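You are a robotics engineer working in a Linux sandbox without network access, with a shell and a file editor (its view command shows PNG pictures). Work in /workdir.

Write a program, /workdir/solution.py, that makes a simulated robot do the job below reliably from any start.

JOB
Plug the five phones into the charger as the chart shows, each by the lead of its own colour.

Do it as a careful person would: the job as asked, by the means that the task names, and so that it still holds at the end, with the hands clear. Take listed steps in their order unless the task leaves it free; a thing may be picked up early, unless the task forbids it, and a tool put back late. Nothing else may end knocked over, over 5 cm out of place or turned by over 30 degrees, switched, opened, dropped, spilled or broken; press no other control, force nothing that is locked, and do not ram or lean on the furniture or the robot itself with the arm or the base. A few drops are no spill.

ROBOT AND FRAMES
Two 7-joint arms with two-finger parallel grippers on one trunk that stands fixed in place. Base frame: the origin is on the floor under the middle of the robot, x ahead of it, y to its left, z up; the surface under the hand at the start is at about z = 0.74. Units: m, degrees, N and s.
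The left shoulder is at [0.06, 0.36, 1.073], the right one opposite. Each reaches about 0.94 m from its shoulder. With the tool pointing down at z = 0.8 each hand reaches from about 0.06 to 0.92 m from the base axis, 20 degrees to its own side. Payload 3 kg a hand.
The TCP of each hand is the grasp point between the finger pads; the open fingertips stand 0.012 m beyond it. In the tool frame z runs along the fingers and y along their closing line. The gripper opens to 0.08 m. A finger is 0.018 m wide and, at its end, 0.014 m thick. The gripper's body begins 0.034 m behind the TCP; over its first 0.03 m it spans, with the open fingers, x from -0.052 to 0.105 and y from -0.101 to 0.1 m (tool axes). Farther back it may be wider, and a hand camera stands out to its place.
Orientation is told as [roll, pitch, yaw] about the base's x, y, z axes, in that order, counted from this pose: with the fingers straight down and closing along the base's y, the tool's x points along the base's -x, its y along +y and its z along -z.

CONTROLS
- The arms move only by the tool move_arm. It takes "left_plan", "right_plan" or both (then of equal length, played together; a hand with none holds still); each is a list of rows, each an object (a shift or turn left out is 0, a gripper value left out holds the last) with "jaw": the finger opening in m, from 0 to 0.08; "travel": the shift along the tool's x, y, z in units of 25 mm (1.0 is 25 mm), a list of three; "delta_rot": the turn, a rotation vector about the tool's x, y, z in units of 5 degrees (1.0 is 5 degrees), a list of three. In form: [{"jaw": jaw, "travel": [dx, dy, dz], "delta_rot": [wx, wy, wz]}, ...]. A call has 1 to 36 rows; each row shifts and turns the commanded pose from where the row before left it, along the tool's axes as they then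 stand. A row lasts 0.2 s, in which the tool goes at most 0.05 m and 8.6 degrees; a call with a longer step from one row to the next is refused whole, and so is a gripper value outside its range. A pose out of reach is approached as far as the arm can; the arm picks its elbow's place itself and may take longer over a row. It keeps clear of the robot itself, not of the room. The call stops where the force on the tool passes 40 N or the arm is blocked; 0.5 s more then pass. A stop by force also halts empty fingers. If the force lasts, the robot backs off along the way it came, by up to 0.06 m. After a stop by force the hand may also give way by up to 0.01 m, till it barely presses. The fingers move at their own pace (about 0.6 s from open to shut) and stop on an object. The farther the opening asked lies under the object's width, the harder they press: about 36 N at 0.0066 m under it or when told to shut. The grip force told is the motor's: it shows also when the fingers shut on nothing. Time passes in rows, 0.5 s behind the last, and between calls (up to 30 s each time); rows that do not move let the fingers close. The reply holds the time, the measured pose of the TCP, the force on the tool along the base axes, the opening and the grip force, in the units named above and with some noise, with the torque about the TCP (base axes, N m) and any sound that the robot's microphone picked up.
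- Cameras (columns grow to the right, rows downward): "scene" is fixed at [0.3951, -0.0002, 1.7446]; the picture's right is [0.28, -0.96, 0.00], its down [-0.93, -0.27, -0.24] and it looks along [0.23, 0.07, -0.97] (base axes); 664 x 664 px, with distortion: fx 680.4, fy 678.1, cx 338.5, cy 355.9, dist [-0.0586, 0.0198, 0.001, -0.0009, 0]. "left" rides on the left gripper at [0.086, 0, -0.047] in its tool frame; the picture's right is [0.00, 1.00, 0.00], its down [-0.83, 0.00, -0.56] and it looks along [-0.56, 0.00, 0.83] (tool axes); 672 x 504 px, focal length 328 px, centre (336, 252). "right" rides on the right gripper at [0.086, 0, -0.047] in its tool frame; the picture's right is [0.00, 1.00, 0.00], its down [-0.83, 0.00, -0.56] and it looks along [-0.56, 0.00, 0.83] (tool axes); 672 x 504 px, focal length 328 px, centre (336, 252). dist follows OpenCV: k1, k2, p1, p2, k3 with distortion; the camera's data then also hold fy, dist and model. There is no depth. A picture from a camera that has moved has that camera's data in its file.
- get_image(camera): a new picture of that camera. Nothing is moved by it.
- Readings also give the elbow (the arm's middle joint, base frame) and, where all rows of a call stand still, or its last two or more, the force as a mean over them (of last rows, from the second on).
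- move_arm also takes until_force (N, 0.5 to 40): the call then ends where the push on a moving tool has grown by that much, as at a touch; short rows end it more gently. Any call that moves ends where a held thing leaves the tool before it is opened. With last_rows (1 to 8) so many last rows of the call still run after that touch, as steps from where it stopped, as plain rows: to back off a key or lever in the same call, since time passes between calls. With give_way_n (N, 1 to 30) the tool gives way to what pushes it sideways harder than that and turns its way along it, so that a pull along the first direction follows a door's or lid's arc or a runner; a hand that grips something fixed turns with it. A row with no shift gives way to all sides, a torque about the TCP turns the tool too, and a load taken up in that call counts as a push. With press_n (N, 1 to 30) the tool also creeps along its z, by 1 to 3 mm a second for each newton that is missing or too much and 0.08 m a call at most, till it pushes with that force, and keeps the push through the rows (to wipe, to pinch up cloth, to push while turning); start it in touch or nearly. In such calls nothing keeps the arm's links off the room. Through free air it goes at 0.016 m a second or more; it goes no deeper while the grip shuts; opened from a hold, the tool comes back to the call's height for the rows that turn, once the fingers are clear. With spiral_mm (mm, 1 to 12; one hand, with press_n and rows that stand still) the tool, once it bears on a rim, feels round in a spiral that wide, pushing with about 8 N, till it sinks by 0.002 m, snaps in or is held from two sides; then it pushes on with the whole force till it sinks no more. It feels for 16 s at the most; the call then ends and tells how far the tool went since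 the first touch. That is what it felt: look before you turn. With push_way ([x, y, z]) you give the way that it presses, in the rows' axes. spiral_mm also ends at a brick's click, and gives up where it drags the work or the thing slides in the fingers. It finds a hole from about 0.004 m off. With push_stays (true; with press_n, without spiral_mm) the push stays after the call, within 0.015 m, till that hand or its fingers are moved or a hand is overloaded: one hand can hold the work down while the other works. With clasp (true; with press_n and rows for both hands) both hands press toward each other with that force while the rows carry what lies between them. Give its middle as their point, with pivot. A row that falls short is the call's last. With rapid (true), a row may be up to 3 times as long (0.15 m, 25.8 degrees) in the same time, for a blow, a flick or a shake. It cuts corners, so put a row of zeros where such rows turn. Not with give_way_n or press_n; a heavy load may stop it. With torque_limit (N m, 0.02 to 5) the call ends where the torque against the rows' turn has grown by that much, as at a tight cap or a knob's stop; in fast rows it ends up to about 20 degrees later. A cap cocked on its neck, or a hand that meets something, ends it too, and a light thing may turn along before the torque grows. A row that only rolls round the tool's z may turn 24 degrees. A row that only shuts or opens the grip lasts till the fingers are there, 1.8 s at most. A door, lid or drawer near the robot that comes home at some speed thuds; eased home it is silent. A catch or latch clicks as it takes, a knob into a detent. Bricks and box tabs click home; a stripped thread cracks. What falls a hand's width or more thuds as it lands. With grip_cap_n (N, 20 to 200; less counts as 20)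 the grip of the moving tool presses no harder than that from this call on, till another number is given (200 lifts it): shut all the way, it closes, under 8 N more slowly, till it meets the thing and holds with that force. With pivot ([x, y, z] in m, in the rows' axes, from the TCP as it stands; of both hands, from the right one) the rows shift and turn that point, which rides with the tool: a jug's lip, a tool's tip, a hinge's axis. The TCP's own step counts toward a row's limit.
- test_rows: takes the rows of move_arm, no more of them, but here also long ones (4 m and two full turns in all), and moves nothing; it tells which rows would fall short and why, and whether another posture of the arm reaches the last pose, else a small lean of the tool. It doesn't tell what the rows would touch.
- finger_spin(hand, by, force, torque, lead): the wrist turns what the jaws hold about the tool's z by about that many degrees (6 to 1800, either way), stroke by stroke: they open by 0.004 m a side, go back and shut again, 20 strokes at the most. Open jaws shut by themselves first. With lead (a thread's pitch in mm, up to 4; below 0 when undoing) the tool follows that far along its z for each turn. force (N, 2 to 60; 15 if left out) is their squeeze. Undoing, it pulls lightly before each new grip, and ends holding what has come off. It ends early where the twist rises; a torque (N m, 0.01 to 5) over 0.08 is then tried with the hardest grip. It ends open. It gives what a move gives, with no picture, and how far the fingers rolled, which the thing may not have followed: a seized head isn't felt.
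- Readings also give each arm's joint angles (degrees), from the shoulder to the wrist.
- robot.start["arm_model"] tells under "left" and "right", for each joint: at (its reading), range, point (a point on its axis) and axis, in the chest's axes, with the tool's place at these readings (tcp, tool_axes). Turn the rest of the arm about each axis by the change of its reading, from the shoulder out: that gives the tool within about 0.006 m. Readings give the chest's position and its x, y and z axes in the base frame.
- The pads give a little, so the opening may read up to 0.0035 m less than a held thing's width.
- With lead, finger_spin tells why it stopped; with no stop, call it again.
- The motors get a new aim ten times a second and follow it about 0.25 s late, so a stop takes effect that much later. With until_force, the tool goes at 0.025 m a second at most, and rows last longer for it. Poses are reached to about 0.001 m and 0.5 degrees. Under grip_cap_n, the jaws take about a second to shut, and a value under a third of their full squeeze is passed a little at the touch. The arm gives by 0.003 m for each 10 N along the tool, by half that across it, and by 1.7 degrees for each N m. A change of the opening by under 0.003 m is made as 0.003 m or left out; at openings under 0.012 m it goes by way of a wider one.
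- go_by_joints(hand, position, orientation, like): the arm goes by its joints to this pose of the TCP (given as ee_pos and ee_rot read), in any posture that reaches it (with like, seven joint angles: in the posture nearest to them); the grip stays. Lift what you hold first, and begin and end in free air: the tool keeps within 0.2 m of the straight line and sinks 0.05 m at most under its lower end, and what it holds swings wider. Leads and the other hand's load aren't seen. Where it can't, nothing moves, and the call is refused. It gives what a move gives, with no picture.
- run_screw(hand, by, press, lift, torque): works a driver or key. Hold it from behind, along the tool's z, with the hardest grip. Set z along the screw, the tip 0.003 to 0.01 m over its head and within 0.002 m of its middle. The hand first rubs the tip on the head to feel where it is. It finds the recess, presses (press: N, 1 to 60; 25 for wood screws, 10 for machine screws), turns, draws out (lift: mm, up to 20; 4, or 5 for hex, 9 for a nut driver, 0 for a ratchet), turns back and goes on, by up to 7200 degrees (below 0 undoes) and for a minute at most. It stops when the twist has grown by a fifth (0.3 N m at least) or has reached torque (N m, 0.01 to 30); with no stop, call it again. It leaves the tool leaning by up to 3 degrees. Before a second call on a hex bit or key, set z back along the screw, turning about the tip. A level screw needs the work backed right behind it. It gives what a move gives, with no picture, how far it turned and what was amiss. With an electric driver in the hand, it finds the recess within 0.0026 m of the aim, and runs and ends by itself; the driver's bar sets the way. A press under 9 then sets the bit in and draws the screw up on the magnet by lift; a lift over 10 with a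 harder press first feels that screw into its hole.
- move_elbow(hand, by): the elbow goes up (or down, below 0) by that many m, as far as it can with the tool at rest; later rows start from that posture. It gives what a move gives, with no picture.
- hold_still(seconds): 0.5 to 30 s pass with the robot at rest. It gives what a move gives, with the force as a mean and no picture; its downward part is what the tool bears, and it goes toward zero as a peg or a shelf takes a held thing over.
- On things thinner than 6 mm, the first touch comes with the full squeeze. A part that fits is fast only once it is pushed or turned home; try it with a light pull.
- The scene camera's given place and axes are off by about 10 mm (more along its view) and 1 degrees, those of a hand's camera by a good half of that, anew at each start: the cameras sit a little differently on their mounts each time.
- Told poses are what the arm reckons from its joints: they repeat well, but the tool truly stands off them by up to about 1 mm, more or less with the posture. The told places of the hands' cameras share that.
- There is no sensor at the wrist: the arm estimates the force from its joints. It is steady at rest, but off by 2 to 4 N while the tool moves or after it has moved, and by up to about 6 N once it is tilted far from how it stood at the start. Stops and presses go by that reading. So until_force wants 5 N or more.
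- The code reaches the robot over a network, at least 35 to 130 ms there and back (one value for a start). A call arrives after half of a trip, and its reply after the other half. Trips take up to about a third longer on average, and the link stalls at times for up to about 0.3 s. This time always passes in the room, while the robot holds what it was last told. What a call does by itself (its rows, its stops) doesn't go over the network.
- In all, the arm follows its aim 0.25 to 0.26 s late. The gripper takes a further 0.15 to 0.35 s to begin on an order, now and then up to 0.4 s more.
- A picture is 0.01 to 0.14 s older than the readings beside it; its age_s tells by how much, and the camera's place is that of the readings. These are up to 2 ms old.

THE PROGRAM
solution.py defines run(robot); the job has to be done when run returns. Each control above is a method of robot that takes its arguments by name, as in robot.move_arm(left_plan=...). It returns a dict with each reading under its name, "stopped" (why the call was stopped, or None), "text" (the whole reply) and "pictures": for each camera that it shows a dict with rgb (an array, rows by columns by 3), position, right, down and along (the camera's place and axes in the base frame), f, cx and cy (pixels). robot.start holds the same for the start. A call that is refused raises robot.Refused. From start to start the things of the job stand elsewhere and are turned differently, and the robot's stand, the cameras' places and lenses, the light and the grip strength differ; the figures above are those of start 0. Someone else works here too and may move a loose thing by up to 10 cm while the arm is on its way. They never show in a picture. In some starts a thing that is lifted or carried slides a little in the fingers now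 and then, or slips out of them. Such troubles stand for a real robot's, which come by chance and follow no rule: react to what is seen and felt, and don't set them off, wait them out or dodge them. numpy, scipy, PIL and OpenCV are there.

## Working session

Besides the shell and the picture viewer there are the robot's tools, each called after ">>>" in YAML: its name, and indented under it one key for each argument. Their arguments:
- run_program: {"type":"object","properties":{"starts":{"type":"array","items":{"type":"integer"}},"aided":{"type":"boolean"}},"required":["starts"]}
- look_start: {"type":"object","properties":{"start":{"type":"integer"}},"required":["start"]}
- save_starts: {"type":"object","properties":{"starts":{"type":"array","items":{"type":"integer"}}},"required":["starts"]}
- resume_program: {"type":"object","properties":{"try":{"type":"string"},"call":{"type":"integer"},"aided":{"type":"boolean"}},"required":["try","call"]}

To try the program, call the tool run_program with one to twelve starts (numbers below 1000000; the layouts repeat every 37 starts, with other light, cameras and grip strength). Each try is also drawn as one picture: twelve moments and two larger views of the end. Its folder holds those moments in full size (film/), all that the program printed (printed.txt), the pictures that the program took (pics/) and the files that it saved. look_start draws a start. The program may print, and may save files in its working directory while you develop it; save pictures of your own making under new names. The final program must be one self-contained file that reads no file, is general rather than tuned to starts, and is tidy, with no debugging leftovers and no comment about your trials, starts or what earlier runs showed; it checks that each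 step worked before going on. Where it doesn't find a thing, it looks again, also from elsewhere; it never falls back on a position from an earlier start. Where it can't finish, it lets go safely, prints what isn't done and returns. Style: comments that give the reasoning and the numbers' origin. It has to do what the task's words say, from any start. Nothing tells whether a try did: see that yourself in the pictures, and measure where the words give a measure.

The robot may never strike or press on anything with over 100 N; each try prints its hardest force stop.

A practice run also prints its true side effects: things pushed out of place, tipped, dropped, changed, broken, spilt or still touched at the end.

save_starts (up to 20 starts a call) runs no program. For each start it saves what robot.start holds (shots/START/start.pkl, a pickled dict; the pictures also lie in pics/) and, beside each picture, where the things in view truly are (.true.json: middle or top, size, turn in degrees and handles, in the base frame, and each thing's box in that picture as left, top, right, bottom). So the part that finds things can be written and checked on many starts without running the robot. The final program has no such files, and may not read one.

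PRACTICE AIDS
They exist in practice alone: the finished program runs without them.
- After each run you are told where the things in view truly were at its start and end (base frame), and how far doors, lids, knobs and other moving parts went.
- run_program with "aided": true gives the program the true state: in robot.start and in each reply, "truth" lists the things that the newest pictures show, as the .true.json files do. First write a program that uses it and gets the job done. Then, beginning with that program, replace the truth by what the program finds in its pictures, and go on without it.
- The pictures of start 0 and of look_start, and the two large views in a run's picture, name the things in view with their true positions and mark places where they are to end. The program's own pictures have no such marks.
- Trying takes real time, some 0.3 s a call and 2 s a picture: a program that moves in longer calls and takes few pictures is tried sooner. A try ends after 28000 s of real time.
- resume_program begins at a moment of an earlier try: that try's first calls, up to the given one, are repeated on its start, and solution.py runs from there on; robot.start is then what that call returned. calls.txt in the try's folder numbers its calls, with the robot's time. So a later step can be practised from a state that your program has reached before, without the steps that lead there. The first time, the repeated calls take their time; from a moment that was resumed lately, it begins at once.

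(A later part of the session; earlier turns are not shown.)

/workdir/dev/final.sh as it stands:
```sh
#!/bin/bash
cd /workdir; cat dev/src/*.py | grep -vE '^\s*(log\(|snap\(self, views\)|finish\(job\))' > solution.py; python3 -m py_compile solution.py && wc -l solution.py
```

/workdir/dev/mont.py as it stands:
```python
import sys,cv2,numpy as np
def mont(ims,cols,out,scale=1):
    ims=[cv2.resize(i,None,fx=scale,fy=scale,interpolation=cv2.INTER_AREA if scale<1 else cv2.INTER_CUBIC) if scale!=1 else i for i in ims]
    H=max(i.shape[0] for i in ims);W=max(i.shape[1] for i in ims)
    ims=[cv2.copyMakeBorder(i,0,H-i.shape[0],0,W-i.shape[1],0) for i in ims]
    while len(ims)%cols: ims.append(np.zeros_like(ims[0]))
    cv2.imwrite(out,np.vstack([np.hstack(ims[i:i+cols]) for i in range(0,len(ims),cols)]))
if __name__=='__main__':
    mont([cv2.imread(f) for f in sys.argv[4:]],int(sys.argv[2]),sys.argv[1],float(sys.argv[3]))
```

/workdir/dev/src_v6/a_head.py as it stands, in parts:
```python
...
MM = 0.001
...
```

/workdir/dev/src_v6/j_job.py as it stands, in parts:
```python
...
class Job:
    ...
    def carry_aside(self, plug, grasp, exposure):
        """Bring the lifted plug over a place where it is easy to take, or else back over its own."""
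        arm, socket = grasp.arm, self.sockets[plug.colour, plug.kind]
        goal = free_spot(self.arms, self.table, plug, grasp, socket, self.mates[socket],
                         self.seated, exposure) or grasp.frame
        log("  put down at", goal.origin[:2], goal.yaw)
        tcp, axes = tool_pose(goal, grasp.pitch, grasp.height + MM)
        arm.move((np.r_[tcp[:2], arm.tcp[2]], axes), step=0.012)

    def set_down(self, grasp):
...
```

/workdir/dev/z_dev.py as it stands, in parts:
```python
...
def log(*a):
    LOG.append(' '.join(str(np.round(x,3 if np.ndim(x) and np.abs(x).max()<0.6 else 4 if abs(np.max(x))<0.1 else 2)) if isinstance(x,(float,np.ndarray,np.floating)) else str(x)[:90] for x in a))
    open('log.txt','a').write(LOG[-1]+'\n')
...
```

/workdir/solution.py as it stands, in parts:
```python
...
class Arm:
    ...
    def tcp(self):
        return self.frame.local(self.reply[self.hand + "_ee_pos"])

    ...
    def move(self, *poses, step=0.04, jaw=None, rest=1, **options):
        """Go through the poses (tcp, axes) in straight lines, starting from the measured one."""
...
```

```bash
cd /workdir; python3 dev/lg.py runs/037_start84 | cut -c1-2500;  python3 dev/lg.py -q runs/037_start{97,62,94,79} | cut -c1-1500; python3 dev/mont.py v/a.png 4 0.47 runs/037_start84/map[01]*.png runs/037_start84/map2[0-3].png; grep -iv "get_image\|move_arm$" runs/037_start84/calls.txt | head
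```

```text
037_start84: #0 rS -88,358,11 L D p-10 OK8 | #1 yS -156,119,-10 L D p-10 OK8 | #2 wS -59,-233,-32 R D p-10 OK7 | #3 bS -107,60,59 R WAIT MOVE p-10 high c0.2 ->-135,-138,19 | #4 yL -158,64,-46 R WAIT MOVE p-10 high ->-218,170,-21 | #5 gS -111,47,7 R D p-10 OK6 | #6 bL -99,-63,20 R D p-10 OK9 | #7 wL -18,-182,-11 R WAIT MOVE p-10 t10 c0.1 ->-118,-188,-20 | #8 bS -173,-143,20 R D p-10 high c0.1 OK12 | #9 gL -112,-15,-34 R D p-10 OK9 | #10 yL -204,138,-70 L D p-25 high c0.6 OK12 | #11 rL -73,295,20 R D p-10 high OK11 | #12 wL -36,-172,-23 R cord MOVEcord@-215,-153 p0 c1.5 gap2.7 ->-230,-196,21 | #13 wL -49,-169,-4 R [spread 0.0198] D p-10 high c1.8 OK12 [not plugged blue small] | #14 bS -9,-115,-56 R cord | #15 bS -9,-116,-56 R cord MOVEcord@-149,-23 p0 c1.4 gap2.3 ->-171,-44,-5 | #16 bS -10,-115,-52 R cord MOVEcord@-151,-38 p0 c1.4 gap2.7 ->-171,-61,-1 [not plugged blue large] | #17 bS -10,-115,-49 R cord MOVEcord@-26,-96 p-25 c0.8 gap2.3 ->-101,-97,-13 | #18 bS -83,-123,-68 R cord MOVEcord@-95,-96 p-10 c0.6 gap2.7 ->-140,-94,-52 | #19 bS -123,-126,-84 R D p-10 OK8 | #20 bL -43,-48,0 R cord MOVEcord@-98,-48 p0 c0.7 gap2.7 ->-163,-10,0 | #21 bL -95,1,14 R D p-10 high OK10 | #22 9:0 8:-0 4:5 3:5 2:6 1:5 0:5 7:0 6:0 5:-0 | #23
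037_start97: rS | #1 yS -158,172,7 L D p-10 | wS | bS | yS | #5 yL -143,107,-33 R WAIT MOVE p-10 ->-123,71,-25 | gS | #7 bL -63,38,12 R WAIT MOVE p-10 high c0.3 ->-83,99,25 | wL | #9 gL -28,81,41 R WAIT cord MOVEcord@-67,49 p-25 c0.7 gap1.4 ->-119,-5,36 | #10 bL -79,103,40 R WAIT MOVE p-10 ->-193,-29,-10 | #11 gL -82,-5,7 R WAIT MOVE p-10 ->-133,-10,0 | #12 bL -173,-21,-34 R WAIT MOVE p-10 high c0.3 ->-133,30,-3 | yL | gL | rL | #16 bL -180,30,-48 R cord nearl0.79 MOVEcord@-222,34 p0 c0.8 gap2.9 ->-210,6,84 | #17 bL -116,23,5 R cord D p-10 high c0.2 no1 (0,0,2)no3 (8,0,1.3)no3 (16,0,2.3)OK8 | #18 9:0 8:1 4:6 3:5 2:5 1:5 0:5 7:0 6:1 5:1 | #19
037_start62: yS | #1 wS -100,-244,-21 R D p-10 | bS | #3 rL -70,300,17 L WAIT MOVE p-10 ->-103,270,8 | rS | #5 yL -64,133,-1 L WAIT MOVE p-10 ->-158,178,16 | gS | wS | #8 gL -122,-33,-29 R WAIT MOVE p-10 high c0.1 ->-143,30,-7 | wL | #10 gL -133,9,-41 R WAIT MOVE p-10 c0.2 ->-150,88,-16 | bL | yL | #13 gL -81,-25,-53 R cord D p-18 high t10 c0.5 OK10 | rL | #15 9:1 8:1 4:6 3:6 2:5 1:6 0:6 7:-0 6:1 5:1 | #16
037_start94: rS | wS | #2 rL -126,226,-26 L WAIT MOVE p-10 ->-158,270,-17 | yS | #4 wL -19,-157,-6 R WAIT MOVE p-18 ->-163,-41,25 | #5 bS -114,-107,14 R MOVE p-10 c0.2 ->-105,-140,0 | bS | gL | #8 yL -109,112,3 L WAIT MOVE p-10 high c0.3 ->-188,178,25 | gS | bL | #11 wL -18,-58,55 R cord nearl0.61 MOVEcord@-51,-95 p-10 c0.7 gap2.2 ->-110,-141,48 | #12 wL -58,-107,37 R D p-10 high no6 (0,0,2)no5 (8,0,1.3)OK10 | #13 yL -139,153,30 L [spread 0.0207] MOVE p-10 high c0.3 ->-143,90,5 | #14 yL -139,90,0 R [spread 0.0205] D p-10 high OK11 | #15 rL -146,249,-37 L D p-10 high no-2 (0,0,2)OK9 | #16 9:0 8:1 4:6 3:5 2:6 1:5 0:6 7:0 6:-0 5:1 | #17
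037_start79: rS | yS | wS | bS | #4 bL -44,-37,2 R WAIT MOVE p-10 ->-93,-60,-9 | gL | #6 yL -28,131,17 L WAIT MOVE p-10 t-10 c0.1 ->-113,109,13 | #7 yL -105,109,-10 L WAIT MOVE p-10 ->-113,140,1 | gS | #9 wL -143,-68,68 R WAIT MOVE p-10 ->-138,-200,23 | bL | wL | rL | #13 yL -146,79,-75 R [spread 0.0198] D p-10 high t10 c0.3 OK11 | #14 9:-1 8:1 4:6 3:6 2:6 1:6 0:5 7:3 6:-0 5:-0 | #15
```

View /workdir/v/a.png

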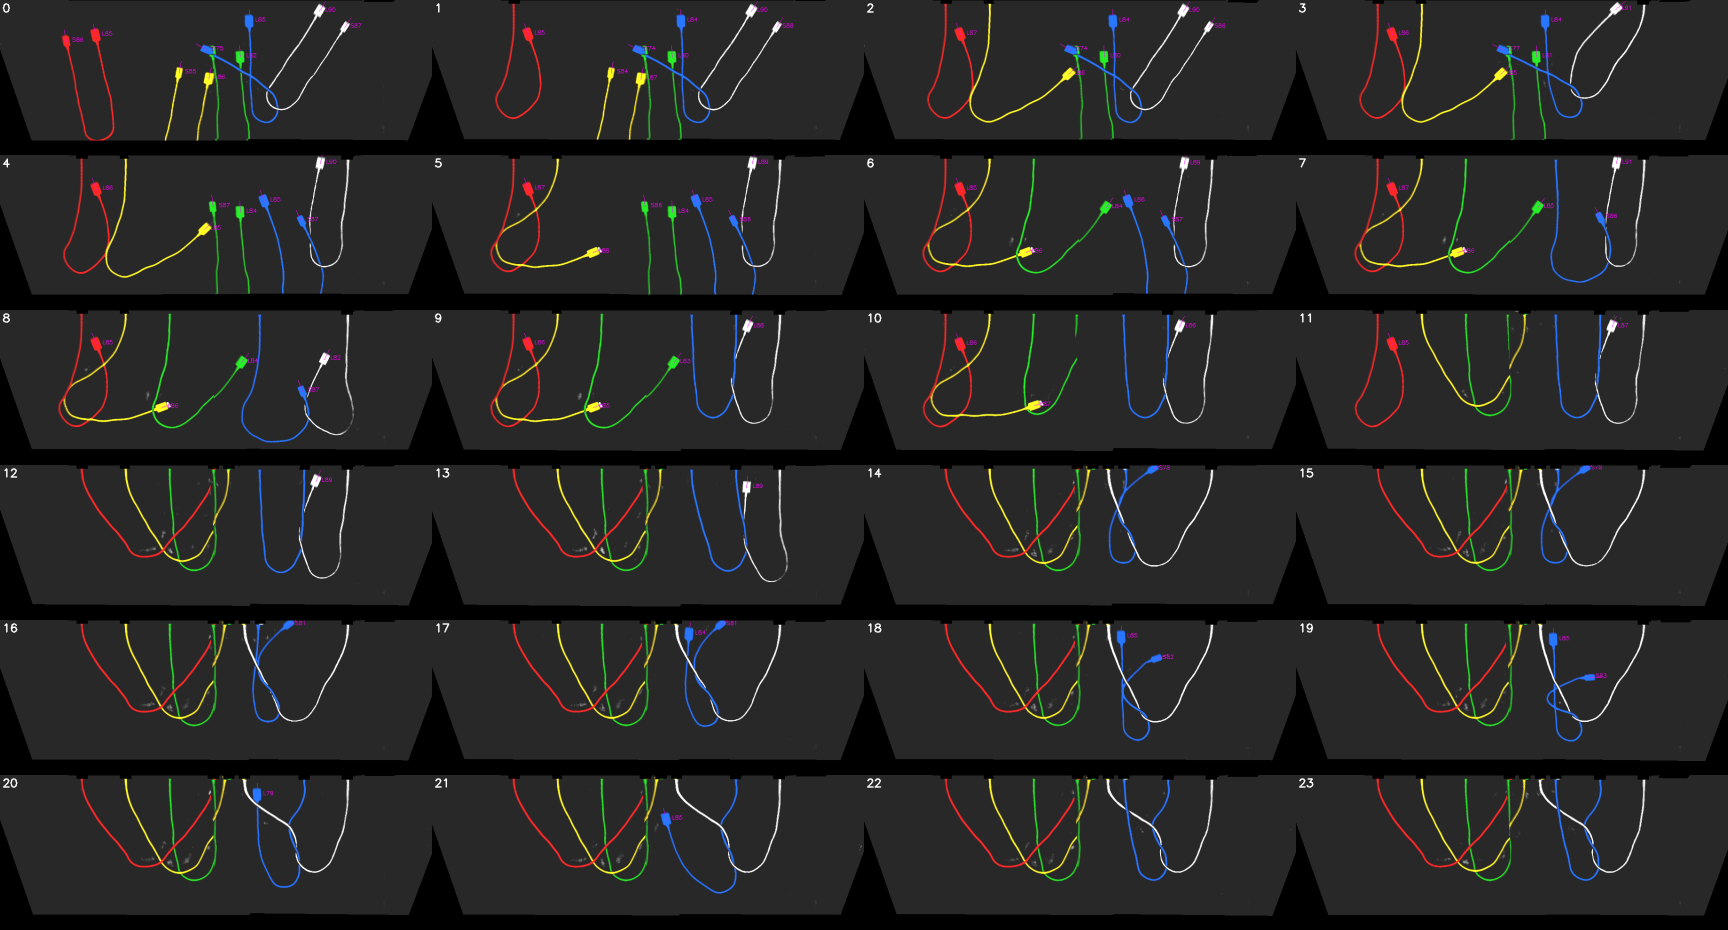

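```bash
cd /workdir; awk '/== survey 12/,/== survey 18/' runs/037_start84/log.txt | cut -c1-150; awk '$2>=545 && $2<=745 {printf "%s:%s%s ", $1, $2, ($4=="get_image"?"I":"")}' runs/037_start84/calls.txt; ls runs/037_start84/film; ls runs/037_start84 | grep -v map
```

```text
== survey 12 [0, 1, 2, 4, 5, 6, 7, 8, 9] t 534
white large [-0.036 -0.172] -23.0 right True 0.004 1.49
  near large [-0.036 -0.171] -24.0 0.93 pitch 15
  grasp False [-0.215 -0.153] 45.0 0 0.4 0.004 1.48
  down [-0.6   0.14  0.35] None
  gap 0.0027
  put down at [-0.23  -0.196] 21.0
== survey 13 [0, 1, 2, 4, 5, 6, 7, 8, 9] t 563
white large [-0.049 -0.169] -4.5 right True 0.017 1.75
  spread 0.0198
  near large [-0.049 -0.169] -4.5 0.87 pitch 15
  grasp True [-0.058 -0.169] 0.0 -10 4.4 0.017 1.76
  down [-0.29  0.18 -0.72] None
  gap 0.016
  pushed 0 0 0 [11.84  0.55 -1.79] True
not plugged blue small
== survey 14 [0, 1, 2, 3, 4, 5, 6, 7, 9] t 612
blue small [-0.009 -0.115] -56.62 right True 0.004 1.38
  near small [-0.009 -0.115] -57.0 0.9 pitch 15
== survey 15 [0, 1, 2, 3, 4, 5, 6, 7, 9] t 624
blue small [-0.009 -0.116] -56.5 right True 0.004 1.43
  near small [-0.009 -0.115] -56.7 0.89 pitch 15
  grasp False [-0.149 -0.023] 51.0 0 0.4 0.004 1.42
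  down [-0.354  0.452  0.151] None
  gap 0.0023
  put down at [-0.171 -0.044] -5.7
== survey 16 [0, 1, 2, 3, 4, 5, 6, 7, 9] t 654
blue small [-0.01  -0.115] -52.7 right True 0.004 1.38
  near small [-0.01  -0.114] -52.25 0.9 pitch 15
  grasp False [-0.151 -0.038] 51.0 0 0.4 0.004 1.38
  down [0.575 0.114 0.151] None
  gap 0.0027
  put down at [-0.171 -0.061] -1.25
not plugged blue large
== survey 17 [0, 1, 2, 3, 5, 6, 7, 9] t 683
blue small [-0.01  -0.115] -49.25 right True 0.004 0.81
  near small [-0.01  -0.115] -49.25 0.94 pitch 15
  grasp False [-0.026 -0.096] 36.0 -25 0.4 0.004 0.81
  down [-0.112  0.058  0.1  ] None
  gap 0.0023
  put down at [-0.101 -0.097] -13.25
== survey 18 [0, 1, 2, 3, 5, 6, 7, 9] t 714
294:545.1 295:547.1 296:548.5 297:549.5 298:551.2 299:552.6 300:554.6 301:556.4 302:557.8 303:559.8 304:559.9I 305:563.1 306:563.2I 307:567.0 308:569.6 309:573.2 310:574.8 311:576.4 312:578.2 313:580.0 314:580.1I 315:582.3 316:584.9 317:587.1 318:588.5 319:590.1 320:592.4 321:594.0 322:595.0 323:596.0 324:597.8 325:599.2 326:602.6 327:604.4 328:606.2 329:607.3 330:609.3 331:609.4I 332:612.6 333:612.7I 334:616.5 335:618.3 336:618.4I 337:621.0 338:621.1I 339:624.3 340:624.4I 341:628.2 342:630.0 343:630.1I 344:632.7 345:635.3 346:637.5 347:638.9 348:639.9 349:641.4 350:643.0 351:646.5 352:648.3 353:649.7 354:651.5 355:651.6I 356:654.8 357:654.9I 358:658.7 359:660.5 360:660.6I 361:663.1 362:665.7 363:667.8 364:669.1 365:670.1 366:671.7 367:673.1 368:675.1 369:676.9 370:678.3 371:680.1 372:680.1I 373:683.3 374:683.4I 375:687.6 376:689.6 377:689.7I 378:692.5 379:694.9 380:697.1 381:698.7 382:699.7 383:702.0 384:703.4 385:705.6 386:707.4 387:709.0 388:711.2 389:711.3I 390:714.5 391:714.6I 392:718.7 393:720.9 394:721.0I 395:723.4 396:725.8 397:728.0 398:729.4 399:730.4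 400:732.1 401:733.5 402:735.7 403:737.5 404:738.9 405:741.5 406:741.6I 407:744.8 408:744.9I 00_0s.png
01_36s.png
02_77s.png
03_115s.png
04_165s.png
05_232s.png
06_357s.png
07_498s.png
08_650s.png
09_765s.png
10_897s.png
11_1011s.png
calls.txt
film
film.png
log.txt
pics
printed.txt
solution.py
state.pkl
```

```bash
cd /workdir; python3 - <<'E'
def sub(f,a,b,n=1):
    s=open(f).read(); assert s.count(a)==n,(f,a,s.count(a)); open(f,'w').write(s.replace(a,b))
sub('dev/src/j_job.py','''        arm.move((np.r_[tcp[:2], arm.tcp[2]], axes), step=0.012)
''','''        # A free lead follows with hardly any force; 12 N is well above the reading's error of
        # 2 to 6 N, and tells that the cord has snagged or come taut.
        arm.move((np.r_[tcp[:2], arm.tcp[2]], axes), step=0.012, until_force=12)
''')
E
dev/final.sh; sed -n '/^# -* the job/,$p' solution.py | sed -n 95,175p
```

```text
1553 solution.py
            # Where the arm cannot get over the plug, the camera has to look farther ahead.
            while pitch > -10 and arm.spare_reach(spot.world([ahead, 0, height]),
                                                  tool_axes(0, pitch, yaw)) < 0.01:
                pitch, ahead = pitch - 5, ahead - 0.008
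            view = arm.look_from(spot.world([ahead, 0, height]), tool_axes(0, pitch, yaw), OPEN)
            table = TableMap([view], self.seated, centre[:2] - half, centre[:2] + half, MM / 2)
            for near in table.plugs(plug.colour, self.loose_kinds(plug.colour)):
                if (np.linalg.norm(near.frame.origin - plug.frame.origin) < 0.025
                        and near.score > np.clip(plug.score - 0.05, 0.6, 0.75)):
                    return near, table
        # Its cord may be seen all the same.
        return plug._replace(score=0.0), table

    # ------------------------------------------------------------ choosing

    def grasps(self, plug, table, arms):
        others = [other for other in self.plugs.values()
                  if np.linalg.norm(other.frame.origin - plug.frame.origin) > 8 * MM]
        mate = self.mates[self.sockets[plug.colour, plug.kind]]
        return Grasps(arms, table, plug, mate, others, self.seated, self.tried)

    def choose(self):
        """The best next move, or None if there is none."""
        loose = {self.sockets[key]: plug for key, plug in self.plugs.items()}
        order = Order({socket: plug.frame.origin for socket, plug in loose.items()}, self.mates)
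        seated = frozenset(self.seated)
        grasps = {socket: self.grasps(plug, self.table, self.arms) for socket, plug in loose.items()}
        # A twist is undone first of all, by laying the upper plug across the other.
        for socket, plug in loose.items():
            other = grasps[socket].twisted_with
            grasp = other and self.tries[socket] < MAX_TRIES - 4 and grasps[socket].to_move
            if grasp and grasp.width > CORD:
                return Move(plug, grasp, False, functools.partial(not_across, plug, other))
        at_rack = {socket: cornered(plug.frame.origin) for socket, plug in loose.items()}
        moves = []
        for socket, plug in loose.items():
            # A plug that two moves have not brought to safety is left, unless it is at the rack.
            threatened = [other for other, hazard in order.threatened(socket, seated).items()
                          if hazard > 0.55 and self.tries[other] < 2 + 5 * at_rack[other]]
            direct = grasps[socket].to_insert(socket)
            # Either this plug goes in or is laid better, or one that is in its way is taken away.
            if direct:
                harm = sum(1.5 + 3 * at_rack[other] for other in threatened)
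                offers = [(socket, direct, harm, True)]
                offers += [(other, grasps[other].to_move, 0.1, False) for other in threatened]
            else:
                offers = [(socket, grasps[socket].to_move, 0.0, not threatened)]
                offers += [(other, grasps[other].to_move, 0.6, False) for other in loose if other != socket
                           and np.linalg.norm(loose[other].frame.origin - plug.frame.origin) < 0.04]
            for own, grasp, cost, due in offers:
                if grasp and self.tries[own] < MAX_TRIES:
                    cost += order.cost(socket, seated) + grasp.cost + 0.2 * self.tries[own]
                    exposure = functools.partial(order.exposure, own, socket, seated)
                    moves.append((cost, Move(loose[own], grasp, due, exposure)))
        return min(moves, key=lambda entry: entry[0])[1] if moves else None

    # ------------------------------------------------------------ handling

    def take(self, grasp):
        """Pinch the thing; True if the opening then tells that the fingers hold it."""
        arm = grasp.arm
        tcp, axes = tool_pose(grasp.frame, grasp.pitch, grasp.height)
        run_in = grasp.run_in * grasp.frame.axes[:, 0]
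        arm.move((tcp + run_in + CARRY * UP, axes), jaw=grasp.opening, rest=2)
        stopped = arm.move((tcp + run_in + 12 * MM * UP, axes), step=0.005, until_force=12)
        stopped = stopped or arm.move((tcp + run_in, axes), step=0.002, until_force=12)
        # On a cord the fingers stop 4 mm up, and still get hold of a plug's upper half.
        if stopped and grasp.height + arm.tcp[2] - tcp[2] > HIGH + MM:
            return False
        if grasp.run_in:
            arm.shift(-run_in, step=0.003, until_force=8)
        self.held = grasp
        arm.grip(0.0)
        return holds(grasp)

    def let_go(self, arm, aside=0.0, room=ROOM):
        """Open the fingers by no more than is needed, and draw them straight up."""
        arm.shift([0, aside, 0], jaw=arm.gap + room, rest=5)
        self.held = None
        arm.shift(15 * MM * UP, step=0.003, rest=0)
        arm.move((np.r_[arm.tcp[:2], 0.1], arm.axes), step=0.02, rest=0)
```

```bash
cd /workdir; python3 - <<'E'
def sub(f,a,b,n=1):
    s=open(f).read(); assert s.count(a)==n,(f,a,s.count(a)); open(f,'w').write(s.replace(a,b))
sub('dev/src/j_job.py','''step=0.012, until_force=12)
''','''step=0.012, until_force=12)
        log("  carried", (arm.tcp - tcp)[:2] / MM, arm.reply["stopped"])
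''')
E
dev/mk.sh dev/z_dev.py
```

```text
1586 solution.py
```

>>> run_program:
  starts: [121,130,128,129,131,133,134,118]
  aided: true

```text
start 121: the program ran to its end; ended at 877 s after 464 calls; force stops 0; side effects: none; picture: runs/038_start121/film.png
truly, at the start (base frame, m): red charging lead middle [0.526, 0.146, 0.742]; red small plug middle [0.649, 0.204, 0.744], turned -78.0 degrees; red large plug middle [0.662, 0.141, 0.744], turned -78.0 degrees; yellow charging lead middle [0.446, -0.046, 0.742]; yellow small plug middle [0.581, -0.037, 0.744], turned -100.0 degrees; yellow large plug middle [0.57, -0.101, 0.744], turned -100.0 degrees; green charging lead middle [0.491, -0.146, 0.742]; green small plug middle [0.628, -0.107, 0.744], turned -83.0 degrees; green large plug middle [0.617, -0.167, 0.744], turned -88.0 degrees; blue charging lead middle [0.558, -0.194, 0.745]; blue small plug middle [0.626, -0.089, 0.75], turned -26.0 degrees; blue large plug middle [0.693, -0.186, 0.744], turned -88.0 degrees; white charging lead middle [0.585, -0.292, 0.743]; white small plug middle [0.678, -0.391, 0.744], turned -123.0 degrees; white large plug middle [0.713, -0.337, 0.744], turned -121.0 degrees; boxed battery middle [0.649, 0.36, 0.748], turned -90.0 degrees
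truly, at the end (base frame, m): red charging lead middle [0.611, 0.03, 0.756]; red small plug middle [0.726, 0.157, 0.774], turned -90.0 degrees; red large plug middle [0.726, -0.096, 0.774], turned -90.0 degrees; yellow charging lead middle [0.607, -0.038, 0.756]; yellow small plug middle [0.726, 0.073, 0.774], turned -90.0 degrees; yellow large plug middle [0.726, -0.156, 0.774], turned -90.0 degrees; green charging lead middle [0.598, -0.067, 0.754]; green small plug middle [0.726, -0.011, 0.774], turned -90.0 degrees; green large plug middle [0.726, -0.126, 0.774], turned -90.0 degrees; blue charging lead middle [0.597, -0.266, 0.755]; blue small plug middle [0.726, -0.301, 0.774], turned -90.0 degrees; blue large plug middle [0.727, -0.216, 0.774], turned -90.0 degrees; white charging lead middle [0.603, -0.287, 0.757]; white small plug middle [0.726, -0.385, 0.774], turned -90.0 degrees; white large plug middle [0.726, -0.186, 0.774], turned -90.0 degrees; boxed battery middle [0.649, 0.36, 0.748], turned -90.0 degrees
truly, parts that move: brown box right side turns from 90 (shut) to 0 (open) degrees: 0 at the start, 0 to 0 on the way, 0 at the end
The small green plug has slipped in the fingers, or out of them.
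All five phones are plugged in as the chart shows.
MB 313 moves 17 {1: 2, 2: 3, 3: 2, 7: 2, 8: 3}

start 130: the program ran to its end; ended at 799 s after 432 calls; force stops 0; side effects: none; picture: runs/038_start130/film.png
truly, at the start (base frame, m): red charging lead middle [0.459, 0.328, 0.742]; red small plug middle [0.588, 0.286, 0.744], turned -121.0 degrees; red large plug middle [0.555, 0.231, 0.744], turned -121.0 degrees; yellow charging lead middle [0.489, 0.216, 0.742]; yellow small plug middle [0.626, 0.19, 0.744], turned -123.0 degrees; yellow large plug middle [0.591, 0.136, 0.744], turned -123.0 degrees; green charging lead middle [0.518, 0.014, 0.742]; green small plug middle [0.64, 0.071, 0.744], turned -79.0 degrees; green large plug middle [0.653, 0.008, 0.744], turned -79.0 degrees; blue charging lead middle [0.491, -0.142, 0.743]; blue small plug middle [0.615, -0.088, 0.744], turned -53.0 degrees; blue large plug middle [0.576, -0.038, 0.744], turned -54.0 degrees; white charging lead middle [0.421, -0.19, 0.743]; white small plug middle [0.548, -0.24, 0.744], turned -98.0 degrees; white large plug middle [0.555, -0.18, 0.745], turned -97.0 degrees; boxed battery middle [0.599, 0.51, 0.748], turned -90.0 degrees
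truly, at the end (base frame, m): red charging lead middle [0.561, 0.181, 0.757]; red small plug middle [0.676, 0.307, 0.774], turned -90.0 degrees; red large plug middle [0.676, 0.054, 0.774], turned -90.0 degrees; yellow charging lead middle [0.558, 0.102, 0.757]; yellow small plug middle [0.676, 0.223, 0.774], turned -90.0 degrees; yellow large plug middle [0.676, -0.006, 0.774], turned -89.0 degrees; green charging lead middle [0.548, 0.078, 0.755]; green small plug middle [0.676, 0.139, 0.774], turned -90.0 degrees; green large plug middle [0.677, 0.024, 0.774], turned -90.0 degrees; blue charging lead middle [0.547, -0.1, 0.761]; blue small plug middle [0.676, -0.151, 0.774], turned -90.0 degrees; blue large plug middle [0.677, -0.066, 0.774], turned -90.0 degrees; white charging lead middle [0.553, -0.137, 0.755]; white small plug middle [0.676, -0.235, 0.774], turned -90.0 degrees; white large plug middle [0.676, -0.036, 0.774], turned -90.0 degrees; phone body middle [0.477, -0.518, 0.748], turned -90.0 degrees
The small blue plug has come out again.
All five phones are plugged in as the chart shows.
MB 312 moves 15 {0: 2, 2: 2, 3: 2, 8: 3}

start 128: the program ran to its end; ended at 751 s after 411 calls; force stops 0; side effects: none; picture: runs/038_start128/film.png
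truly, at the start (base frame, m): red charging lead middle [0.523, 0.229, 0.743]; red small plug middle [0.645, 0.175, 0.744], turned -126.0 degrees; red large plug middle [0.611, 0.123, 0.744], turned -128.0 degrees; yellow charging lead middle [0.631, 0.181, 0.742]; yellow small plug middle [0.763, 0.164, 0.744], turned -114.0 degrees; yellow large plug middle [0.746, 0.102, 0.744], turned -113.0 degrees; green charging lead middle [0.62, -0.013, 0.742]; green small plug middle [0.736, 0.058, 0.744], turned -72.0 degrees; green large plug middle [0.756, -0.003, 0.744], turned -72.0 degrees; blue charging lead middle [0.538, -0.192, 0.743]; blue small plug middle [0.662, -0.2, 0.744], turned -75.0 degrees; blue large plug middle [0.671, -0.134, 0.744], turned -78.0 degrees; white charging lead middle [0.523, -0.276, 0.743]; white small plug middle [0.661, -0.337, 0.744], turned -105.0 degrees; white large plug middle [0.64, -0.271, 0.744], turned -108.0 degrees; boxed battery middle [0.699, 0.41, 0.748], turned -90.0 degrees
truly, at the end (base frame, m): red charging lead middle [0.661, 0.081, 0.757]; red small plug middle [0.776, 0.207, 0.774], turned -90.0 degrees; red large plug middle [0.777, -0.045, 0.774], turned -90.0 degrees; yellow charging lead middle [0.657, 0.011, 0.757]; yellow small plug middle [0.776, 0.123, 0.774], turned -90.0 degrees; yellow large plug middle [0.777, -0.106, 0.774], turned -90.0 degrees; green charging lead middle [0.648, -0.02, 0.755]; green small plug middle [0.776, 0.039, 0.774], turned -90.0 degrees; green large plug middle [0.777, -0.076, 0.774], turned -90.0 degrees; blue charging lead middle [0.648, -0.222, 0.755]; blue small plug middle [0.776, -0.251, 0.774], turned -90.0 degrees; blue large plug middle [0.777, -0.166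, 0.774], turned -90.0 degrees; white charging lead middle [0.653, -0.233, 0.756]; white small plug middle [0.776, -0.335, 0.774], turned -90.0 degrees; white large plug middle [0.776, -0.136, 0.774], turned -90.0 degrees; brown box right side middle [0.643, 0.532, 0.741], turned to 0.0 degrees (shut 90.0, open 0.0)
truly, parts that move: brown box right side turns from 90 (shut) to 0 (open) degrees: 0 at the start, 0 to 0 on the way, 0 at the end
All five phones are plugged in as the chart shows.
MB 312 moves 14 {0: 2, 2: 3, 6: 2}

start 129: the program ran to its end; ended at 1429 s after 769 calls; force stops 0; side effects: none; picture: runs/038_start129/film.png
truly, at the start (base frame, m): red charging lead middle [0.604, 0.229, 0.742]; red small plug middle [0.721, 0.298, 0.744], turned -73.0 degrees; red large plug middle [0.74, 0.236, 0.744], turned -73.0 degrees; yellow charging lead middle [0.527, 0.061, 0.743]; yellow small plug middle [0.621, 0.159, 0.744], turned -57.0 degrees; yellow large plug middle [0.655, 0.105, 0.745], turned -57.0 degrees; green charging lead middle [0.602, 0.122, 0.744]; green small plug middle [0.731, 0.084, 0.744], turned -126.0 degrees; green large plug middle [0.693, 0.032, 0.744], turned -126.0 degrees; blue charging lead middle [0.612, 0.029, 0.743]; blue small plug middle [0.701, -0.072, 0.744], turned -125.0 degrees; blue large plug middle [0.738, -0.02, 0.744], turned -125.0 degrees; white charging lead middle [0.567, -0.26, 0.742]; white small plug middle [0.702, -0.277, 0.744], turned -84.0 degrees; white large plug middle [0.695, -0.213, 0.744], turned -84.0 degrees; phone body middle [0.577, -0.518, 0.748], turned -90.0 degrees
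truly, at the end (base frame, m): red charging lead middle [0.661, 0.181, 0.757]; red small plug middle [0.776, 0.307, 0.774], turned -90.0 degrees; red large plug middle [0.776, 0.054, 0.774], turned -90.0 degrees; yellow charging lead middle [0.662, 0.107, 0.756]; yellow small plug middle [0.776, 0.223, 0.774], turned -90.0 degrees; yellow large plug middle [0.776, -0.006, 0.775], turned -89.0 degrees; green charging lead middle [0.651, 0.077, 0.755]; green small plug middle [0.776, 0.139, 0.774], turned -90.0 degrees; green large plug middle [0.776, 0.024, 0.774], turned -90.0 degrees; blue charging lead middle [0.653, -0.102, 0.752]; blue small plug middle [0.776, -0.151, 0.774], turned -90.0 degrees; blue large plug middle [0.776, -0.066, 0.774], turned -90.0 degrees; white charging lead middle [0.658, -0.139, 0.753]; white small plug middle [0.776, -0.235, 0.774], turned -90.0 degrees; white large plug middle [0.776, -0.036, 0.774], turned -90.0 degrees; phone body middle [0.577, -0.518, 0.748], turned -90.0 degrees
The large blue plug did not go in, and has to be taken anew.
All five phones are plugged in as the chart shows.
MB 312 moves 32 {0: 2, 2: 11, 4: 12}

start 131: the program ran to its end; ended at 984 s after 537 calls; force stops 0; side effects: none; picture: runs/038_start131/film.png
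truly, at the start (base frame, m): red charging lead middle [0.446, 0.198, 0.743]; red small plug middle [0.55, 0.28, 0.744], turned -56.0 degrees; red large plug middle [0.571, 0.245, 0.745], turned -60.0 degrees; yellow charging lead middle [0.494, 0.155, 0.743]; yellow small plug middle [0.625, 0.175, 0.744], turned -99.0 degrees; yellow large plug middle [0.625, 0.114, 0.745], turned -89.0 degrees; green charging lead middle [0.547, 0.082, 0.743]; green small plug middle [0.679, 0.069, 0.744], turned -105.0 degrees; green large plug middle [0.662, 0.008, 0.744], turned -107.0 degrees; blue charging lead middle [0.52, -0.177, 0.743]; blue small plug middle [0.644, -0.13, 0.744], turned -62.0 degrees; blue large plug middle [0.614, -0.075, 0.744], turned -59.0 degrees; white charging lead middle [0.585, -0.183, 0.743]; white small plug middle [0.712, -0.226, 0.744], turned -95.0 degrees; white large plug middle [0.72, -0.163, 0.744], turned -97.0 degrees; phone body middle [0.527, -0.518, 0.748], turned -90.0 degrees
truly, at the end (base frame, m): red charging lead middle [0.61, 0.181, 0.757]; red small plug middle [0.726, 0.307, 0.774], turned -90.0 degrees; red large plug middle [0.726, 0.054, 0.774], turned -90.0 degrees; yellow charging lead middle [0.607, 0.108, 0.756]; yellow small plug middle [0.726, 0.223, 0.774], turned -90.0 degrees; yellow large plug middle [0.726, -0.006, 0.774], turned -90.0 degrees; green charging lead middle [0.598, 0.079, 0.755]; green small plug middle [0.726, 0.139, 0.774], turned -90.0 degrees; green large plug middle [0.726, 0.024, 0.774], turned -90.0 degrees; blue charging lead middle [0.601, -0.095, 0.757]; blue small plug middle [0.726, -0.151, 0.774], turned -90.0 degrees; blue large plug middle [0.726, -0.066, 0.775], turned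 -89.0 degrees; white charging lead middle [0.609, -0.142, 0.759]; white small plug middle [0.726, -0.235, 0.774], turned -90.0 degrees; white large plug middle [0.726, -0.036, 0.775], turned -90.0 degrees; phone body middle [0.527, -0.518, 0.748], turned -90.0 degrees
The large white plug did not go in, and has to be taken anew.
All five phones are plugged in as the chart shows.
MB 312 moves 19 {0: 2, 2: 2, 3: 4, 4: 4, 8: 2}

start 133: the program ran to its end; ended at 782 s after 422 calls; force stops 0; side effects: none; picture: runs/038_start133/film.png
truly, at the start (base frame, m): red charging lead middle [0.638, 0.146, 0.742]; red small plug middle [0.772, 0.166, 0.744], turned -95.0 degrees; red large plug middle [0.766, 0.102, 0.744], turned -95.0 degrees; yellow charging lead middle [0.55, -0.019, 0.742]; yellow small plug middle [0.674, 0.036, 0.744], turned -80.0 degrees; yellow large plug middle [0.686, -0.027, 0.744], turned -80.0 degrees; green charging lead middle [0.624, -0.082, 0.745]; green small plug middle [0.755, -0.111, 0.744], turned -118.0 degrees; green large plug middle [0.725, -0.168, 0.744], turned -118.0 degrees; blue charging lead middle [0.53, -0.183, 0.742]; blue small plug middle [0.665, -0.173, 0.744], turned -72.0 degrees; blue large plug middle [0.645, -0.112, 0.744], turned -72.0 degrees; white charging lead middle [0.546, -0.329, 0.742]; white small plug middle [0.662, -0.399, 0.744], turned -107.0 degrees; white large plug middle [0.681, -0.337, 0.744], turned -107.0 degrees; boxed battery middle [0.699, 0.36, 0.748], turned -90.0 degrees
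truly, at the end (base frame, m): red charging lead middle [0.66, 0.032, 0.758]; red small plug middle [0.776, 0.157, 0.774], turned -90.0 degrees; red large plug middle [0.776, -0.095, 0.774], turned -90.0 degrees; yellow charging lead middle [0.657, -0.041, 0.757]; yellow small plug middle [0.776, 0.073, 0.774], turned -90.0 degrees; yellow large plug middle [0.777, -0.156, 0.774], turned -90.0 degrees; green charging lead middle [0.648, -0.066, 0.756]; green small plug middle [0.776, -0.011, 0.774], turned -90.0 degrees; green large plug middle [0.776, -0.125, 0.774], turned -90.0 degrees; blue charging lead middle [0.649, -0.274, 0.755]; blue small plug middle [0.776, -0.301, 0.774], turned -90.0 degrees; blue large plug middle [0.777, -0.216, 0.774], turned -90.0 degrees; white charging lead middle [0.653, -0.285, 0.758]; white small plug middle [0.776, -0.385, 0.774], turned -90.0 degrees; white large plug middle [0.777, -0.186, 0.774], turned -90.0 degrees; brown box right front ear middle [0.563, 0.482, 0.741], turned to -0.0 degrees (shut 90.0, open 0.0)
truly, parts that move: brown box right front ear turns from 90 (shut) to 0 (open) degrees: -0 at the start, -0 to -0 on the way, -0 at the end
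All five phones are plugged in as the chart shows.
MB 313 moves 15 {0: 2, 2: 2, 3: 2, 4: 3}

start 134: the program ran to its end; ended at 786 s after 427 calls; force stops 0; side effects: none; picture: runs/038_start134/film.png
truly, at the start (base frame, m): red charging lead middle [0.44, 0.186, 0.742]; red small plug middle [0.573, 0.161, 0.744], turned -114.0 degrees; red large plug middle [0.547, 0.102, 0.744], turned -114.0 degrees; yellow charging lead middle [0.402, -0.032, 0.742]; yellow small plug middle [0.529, 0.017, 0.744], turned -83.0 degrees; yellow large plug middle [0.537, -0.047, 0.744], turned -83.0 degrees; green charging lead middle [0.53, -0.121, 0.743]; green small plug middle [0.619, -0.019, 0.744], turned -55.0 degrees; green large plug middle [0.657, -0.071, 0.744], turned -55.0 degrees; blue charging lead middle [0.5, -0.174, 0.743]; blue small plug middle [0.635, -0.181, 0.744], turned -79.0 degrees; blue large plug middle [0.623, -0.118, 0.745], turned -79.0 degrees; white charging lead middle [0.491, -0.422, 0.742]; white small plug middle [0.625, -0.403, 0.744], turned -68.0 degrees; white large plug middle [0.602, -0.344, 0.744], turned -68.0 degrees; phone body middle [0.477, -0.668, 0.748], turned -90.0 degrees
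truly, at the end (base frame, m): red charging lead middle [0.561, 0.031, 0.757]; red small plug middle [0.676, 0.157, 0.774], turned -90.0 degrees; red large plug middle [0.676, -0.096, 0.774], turned -90.0 degrees; yellow charging lead middle [0.564, -0.067, 0.757]; yellow small plug middle [0.676, 0.073, 0.774], turned -90.0 degrees; yellow large plug middle [0.676, -0.156, 0.775], turned -89.0 degrees; green charging lead middle [0.548, -0.06, 0.755]; green small plug middle [0.676, -0.011, 0.774], turned -90.0 degrees; green large plug middle [0.677, -0.126, 0.774], turned -90.0 degrees; blue charging lead middle [0.555, -0.224, 0.756]; blue small plug middle [0.676, -0.301, 0.774], turned -90.0 degrees; blue large plug middle [0.677, -0.216, 0.774], turned -90.0 degrees; white charging lead middle [0.553, -0.286, 0.756]; white small plug middle [0.676, -0.385, 0.774], turned -90.0 degrees; white large plug middle [0.677, -0.186, 0.774], turned -90.0 degrees; boxed battery middle [0.599, 0.36, 0.748], turned -90.0 degrees
truly, parts that move: brown box right side turns from 90 (shut) to 0 (open) degrees: 0 at the start, 0 to 0 on the way, 0 at the end
All five phones are plugged in as the chart shows.
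MB 312 moves 15 {1: 3, 2: 3, 4: 2}

start 118: the program ran to its end; ended at 736 s after 396 calls; force stops 0; side effects: none; picture: runs/038_start118/film.png
truly, at the start (base frame, m): red charging lead middle [0.549, 0.193, 0.742]; red small plug middle [0.683, 0.174, 0.744], turned -112.0 degrees; red large plug middle [0.66, 0.115, 0.744], turned -112.0 degrees; yellow charging lead middle [0.484, 0.044, 0.742]; yellow small plug middle [0.62, 0.041, 0.744], turned -105.0 degrees; yellow large plug middle [0.604, -0.021, 0.744], turned -105.0 degrees; green charging lead middle [0.533, -0.203, 0.743]; green small plug middle [0.63, -0.102, 0.744], turned -58.0 degrees; green large plug middle [0.656, -0.159, 0.744], turned -58.0 degrees; blue charging lead middle [0.545, -0.28, 0.743]; blue small plug middle [0.678, -0.27, 0.744], turned -77.0 degrees; blue large plug middle [0.662, -0.208, 0.744], turned -70.0 degrees; white charging lead middle [0.542, -0.409, 0.742]; white small plug middle [0.673, -0.373, 0.744], turned -61.0 degrees; white large plug middle [0.642, -0.317, 0.744], turned -61.0 degrees; boxed battery middle [0.649, 0.36, 0.748], turned -90.0 degrees
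truly, at the end (base frame, m): red charging lead middle [0.611, 0.031, 0.757]; red small plug middle [0.726, 0.157, 0.774], turned -90.0 degrees; red large plug middle [0.727, -0.095, 0.774], turned -90.0 degrees; yellow charging lead middle [0.607, -0.041, 0.756]; yellow small plug middle [0.726, 0.073, 0.774], turned -90.0 degrees; yellow large plug middle [0.727, -0.156, 0.774], turned -90.0 degrees; green charging lead middle [0.616, -0.118, 0.757]; green small plug middle [0.726, -0.011, 0.774], turned -90.0 degrees; green large plug middle [0.726, -0.126, 0.775], turned -89.0 degrees; blue charging lead middle [0.598, -0.246, 0.755]; blue small plug middle [0.726, -0.301, 0.774], turned -90.0 degrees; blue large plug middle [0.727, -0.216, 0.774], turned -90.0 degrees; white charging lead middle [0.603, -0.286, 0.756]; white small plug middle [0.726, -0.385, 0.774], turned -90.0 degrees; white large plug middle [0.727, -0.186, 0.774], turned -90.0 degrees; brown box right front ear middle [0.513, 0.482, 0.741], turned to -0.0 degrees (shut 90.0, open 0.0)
truly, parts that move: brown box right front ear turns from 90 (shut) to 0 (open) degrees: -0 at the start, -0 to -0 on the way, -0 at the end; brown box right lid wing turns from 90 (shut) to 0 (open) degrees: 0 at the start, 0 to 0 on the way, 0 at the end
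All five phones are plugged in as the chart shows.
MB 312 moves 13 {2: 2, 4: 3}
```

```bash
cd /workdir; grep -h carried runs/038_*/log.txt | grep -v None | cut -c1-140; python3 dev/lg.py runs/038_start129 | cut -c1-3000; python3 dev/lg.py -q runs/038_start131 | cut -c1-1500; python3 dev/mont.py v/a.png 4 0.47 runs/038_start129/map0[6-9].png runs/038_start129/map[12]*.png runs/038_start129/map3[0-3].png
```

```text
038_start129: #0 rS -66,302,16 L D p-10 OK6 | #1 wS -85,-272,7 R D p-10 OK7 | #2 bS -85,-65,-35 R D p-10 OK7 | #3 rL -48,241,17 L WAIT MOVE p-10 ->-118,268,25 [carried [0.313 0.23 ] None] | #4 yS -166,163,33 L D p-10 high OK8 | #5 gS -56,91,-36 L D p-10 OK6 | #6 bL -40,-13,-45 L cord MOVEcord@-59,6 p-18 c0.7 gap2.4 ->-131,26,-27 [carried [-0.405  0.33 ] None] | #7 wL -90,-206,-3 R D p-10 OK9 | #8 bL -105,17,-25 L MOVE p-10 c0.7 ->-140,0,-25 [carried [-0.343  0.525] None] | #9 yL -166,48,22 L WAIT MOVE p-10 high t-10 c2.1 ->-159,-20,1 [carried [-0.418 -0.077] None] | #10 yL -144,-22,-5 R WAIT MOVE p-10 high t10 c0.4 ->-123,-40,-3 [carried [0.268 0.4  ] None] | #11 yL -117,-43,-12 R WAIT MOVE p-10 high c0.3 ->-93,-50,-4 [carried [ 0.76 -0.89] None] | #12 yL -88,-49,-7 R WAIT MOVE p-10 high ->-113,-40,-9 [carried [0.51  0.383] None] | #13 bL -101,-84,-42 R WAIT MOVE p-10 c0.7 ->-175,-99,-25 [carried [-0.117 -0.19 ] None] | #14 rL -87,255,4 L D p-10 OK10 | #15 yL -149,-66,-37 R MOVE p-10 high c0.9 ->-140,-20,-20 [carried [ 0.045 -0.222] None] | #16 bL -155,-86,-58 R WAIT MOVE p-10 high c0.7 ->-200,-50,-25 [carried [0.179 0.408] None] | #17 bL -174,-47,-39 L cord MOVE p-10 high c0.8 ->-130,-20,-17 [carried [-0.008 -0.083] None] | #18 gL -168,-49,-89 L D p-10 high OK9 | #19 bL -125,32,48 L WAIT cord MOVEcord@-141,12 p0 c0.6 gap2.4 ->-128,-31,57 [carried [0.004 0.351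] None] | #20 bL -15,37,4 R WAIT cord nearl0.68 MOVEcord@-148,-11 p0 c1.3 gap2.9 ->-199,-66,37 [carried [-0.073 -0.236] None] | #21 bL -90,30,51 R cord MOVEcord@-188,-30 p0 c1.1 gap2.4 ->-208,-103,64 [carried [-0.379  0.239] None] | #22 yL -132,-34,40 R WAIT nearl0.78 MOVE p-10 high c1.9 ->-188,-4,25 [carried [0.53 0.72] None] | #23 yL -169,6,33 R WAIT MOVE p-10 high c1.7 ->-113,9,25 [carried [-0.207  0.288] None] | #24 yL -110,12,24 R WAIT nearl0.71 MOVE p-10 high c1.9 ->-83,-1,25 [carried [-0.306  0.391] None] | #25 yL -79,1,22 R WAIT MOVE p-10 high c0.5 ->-63,-41,12 [carried [1.16 0.02] None] | #26 bL -52,4,26 R cord MOVEcord@-97,-15 p0 c0.7 gap2.6 ->-153,6,-9 [carried [-0.54  0.67] None] | #27 yL -62,-35,3 R cord MOVEcord@-89,-38 p0 c0.5 gap2.4 ->-134,-35,6 [carried [0.097 0.474] None] | #28 yL -100,-32,7 R [spread 0.0204] D p-10 high OK10 | #29 bL -74,28,30 R cord nearl0.76 MOVEcord@-187,-22 p0 c1.2 gap2.4 ->-201,-96,69 [carried [-0.295 -0.066] None] | #30 bL -102,-19,54 R D p-10 high no3 (0,0,2)no4 (8,0,1.3)no6 (16,0,2.3)no1 (0,0,-2.5)no-2 (0,1.5,0)no2 (0,-1.5,0)no3 (-8,0,-4.5)no2 (23,0,2.3)no3 ->-128,-44,25 [carried [1.04 0.52] None] | #31 bL -119,-39,20 R D p-10 high c1.1 no3 (0,0,2)no5 (8,0,1.3)no7 (16,0,2.3)OK10 | #32 9:1 8:-1 4:5 3:5 2:5 1:6 0:6 7:-0 6:-0 5:-0 | #33
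038_start131: rS | wS | #2 rL -127,227,-27 L WAIT MOVE p-10 ->-158,270,-17 [carried [-0.544 -0.578] None] | yS | #4 wL -18,-157,-6 R WAIT MOVE p-18 ->-163,-41,25 [carried [-0.27 -0.94] None] | #5 yL -112,119,2 L WAIT MOVE p-10 high ->-178,178,24 [carried [-0.492  0.428] None] | gS | gL | #8 bS -117,-106,16 R cord MOVEcord@-141,-113 p0 c0.5 gap2.3 ->-153,-141,16 [carried [-0.049  0.276] None] | bS | #10 bL -120,-61,21 R cord MOVEcord@-145,-71 p0 c0.5 gap2.3 ->-189,-79,20 [carried [0.56  0.057] None] | yL | rL | #13 wL -121,-34,110 R cord nearl0.73 MOVEcord@-112,-59 p0 c0.5 gap2.1 ->-125,-118,-72 [carried [0.87 0.43] None] | #14 bL -148,-38,45 R WAIT MOVE p-10 ->-153,-11,25 [carried [-0.02  0.63] None] | #15 wL -101,-69,83 R D p-10 high t-10 c0.2 no-1 (0,0,2)no2 (8,0,1.3)no2 (16,0,2.3)no7 (0,0,-2.5)no3 (0,1.5,0)no4 (0,-1.5,0)no6 (-8,0,-4.5)no2 (23,0,2.3)no5 ->-108,-94,25 [carried [-0.337 -0.314] None] | #16 wL -79,-71,47 R D p-10 high no1 (0,0,2)no3 (8,0,1.3)no5 (16,0,2.3)OK10 | #17 bL -114,42,26 L cord nearl0.79 MOVEcord@-169,14 p0 c0.7 gap2.5 ->-181,-45,29 [carried [-0.298 -0.436] None] | bL | #19 9:1 8:-0 4:6 3:6 2:5 1:5 0:6 7:0 6:-0 5:-0 | #20
```

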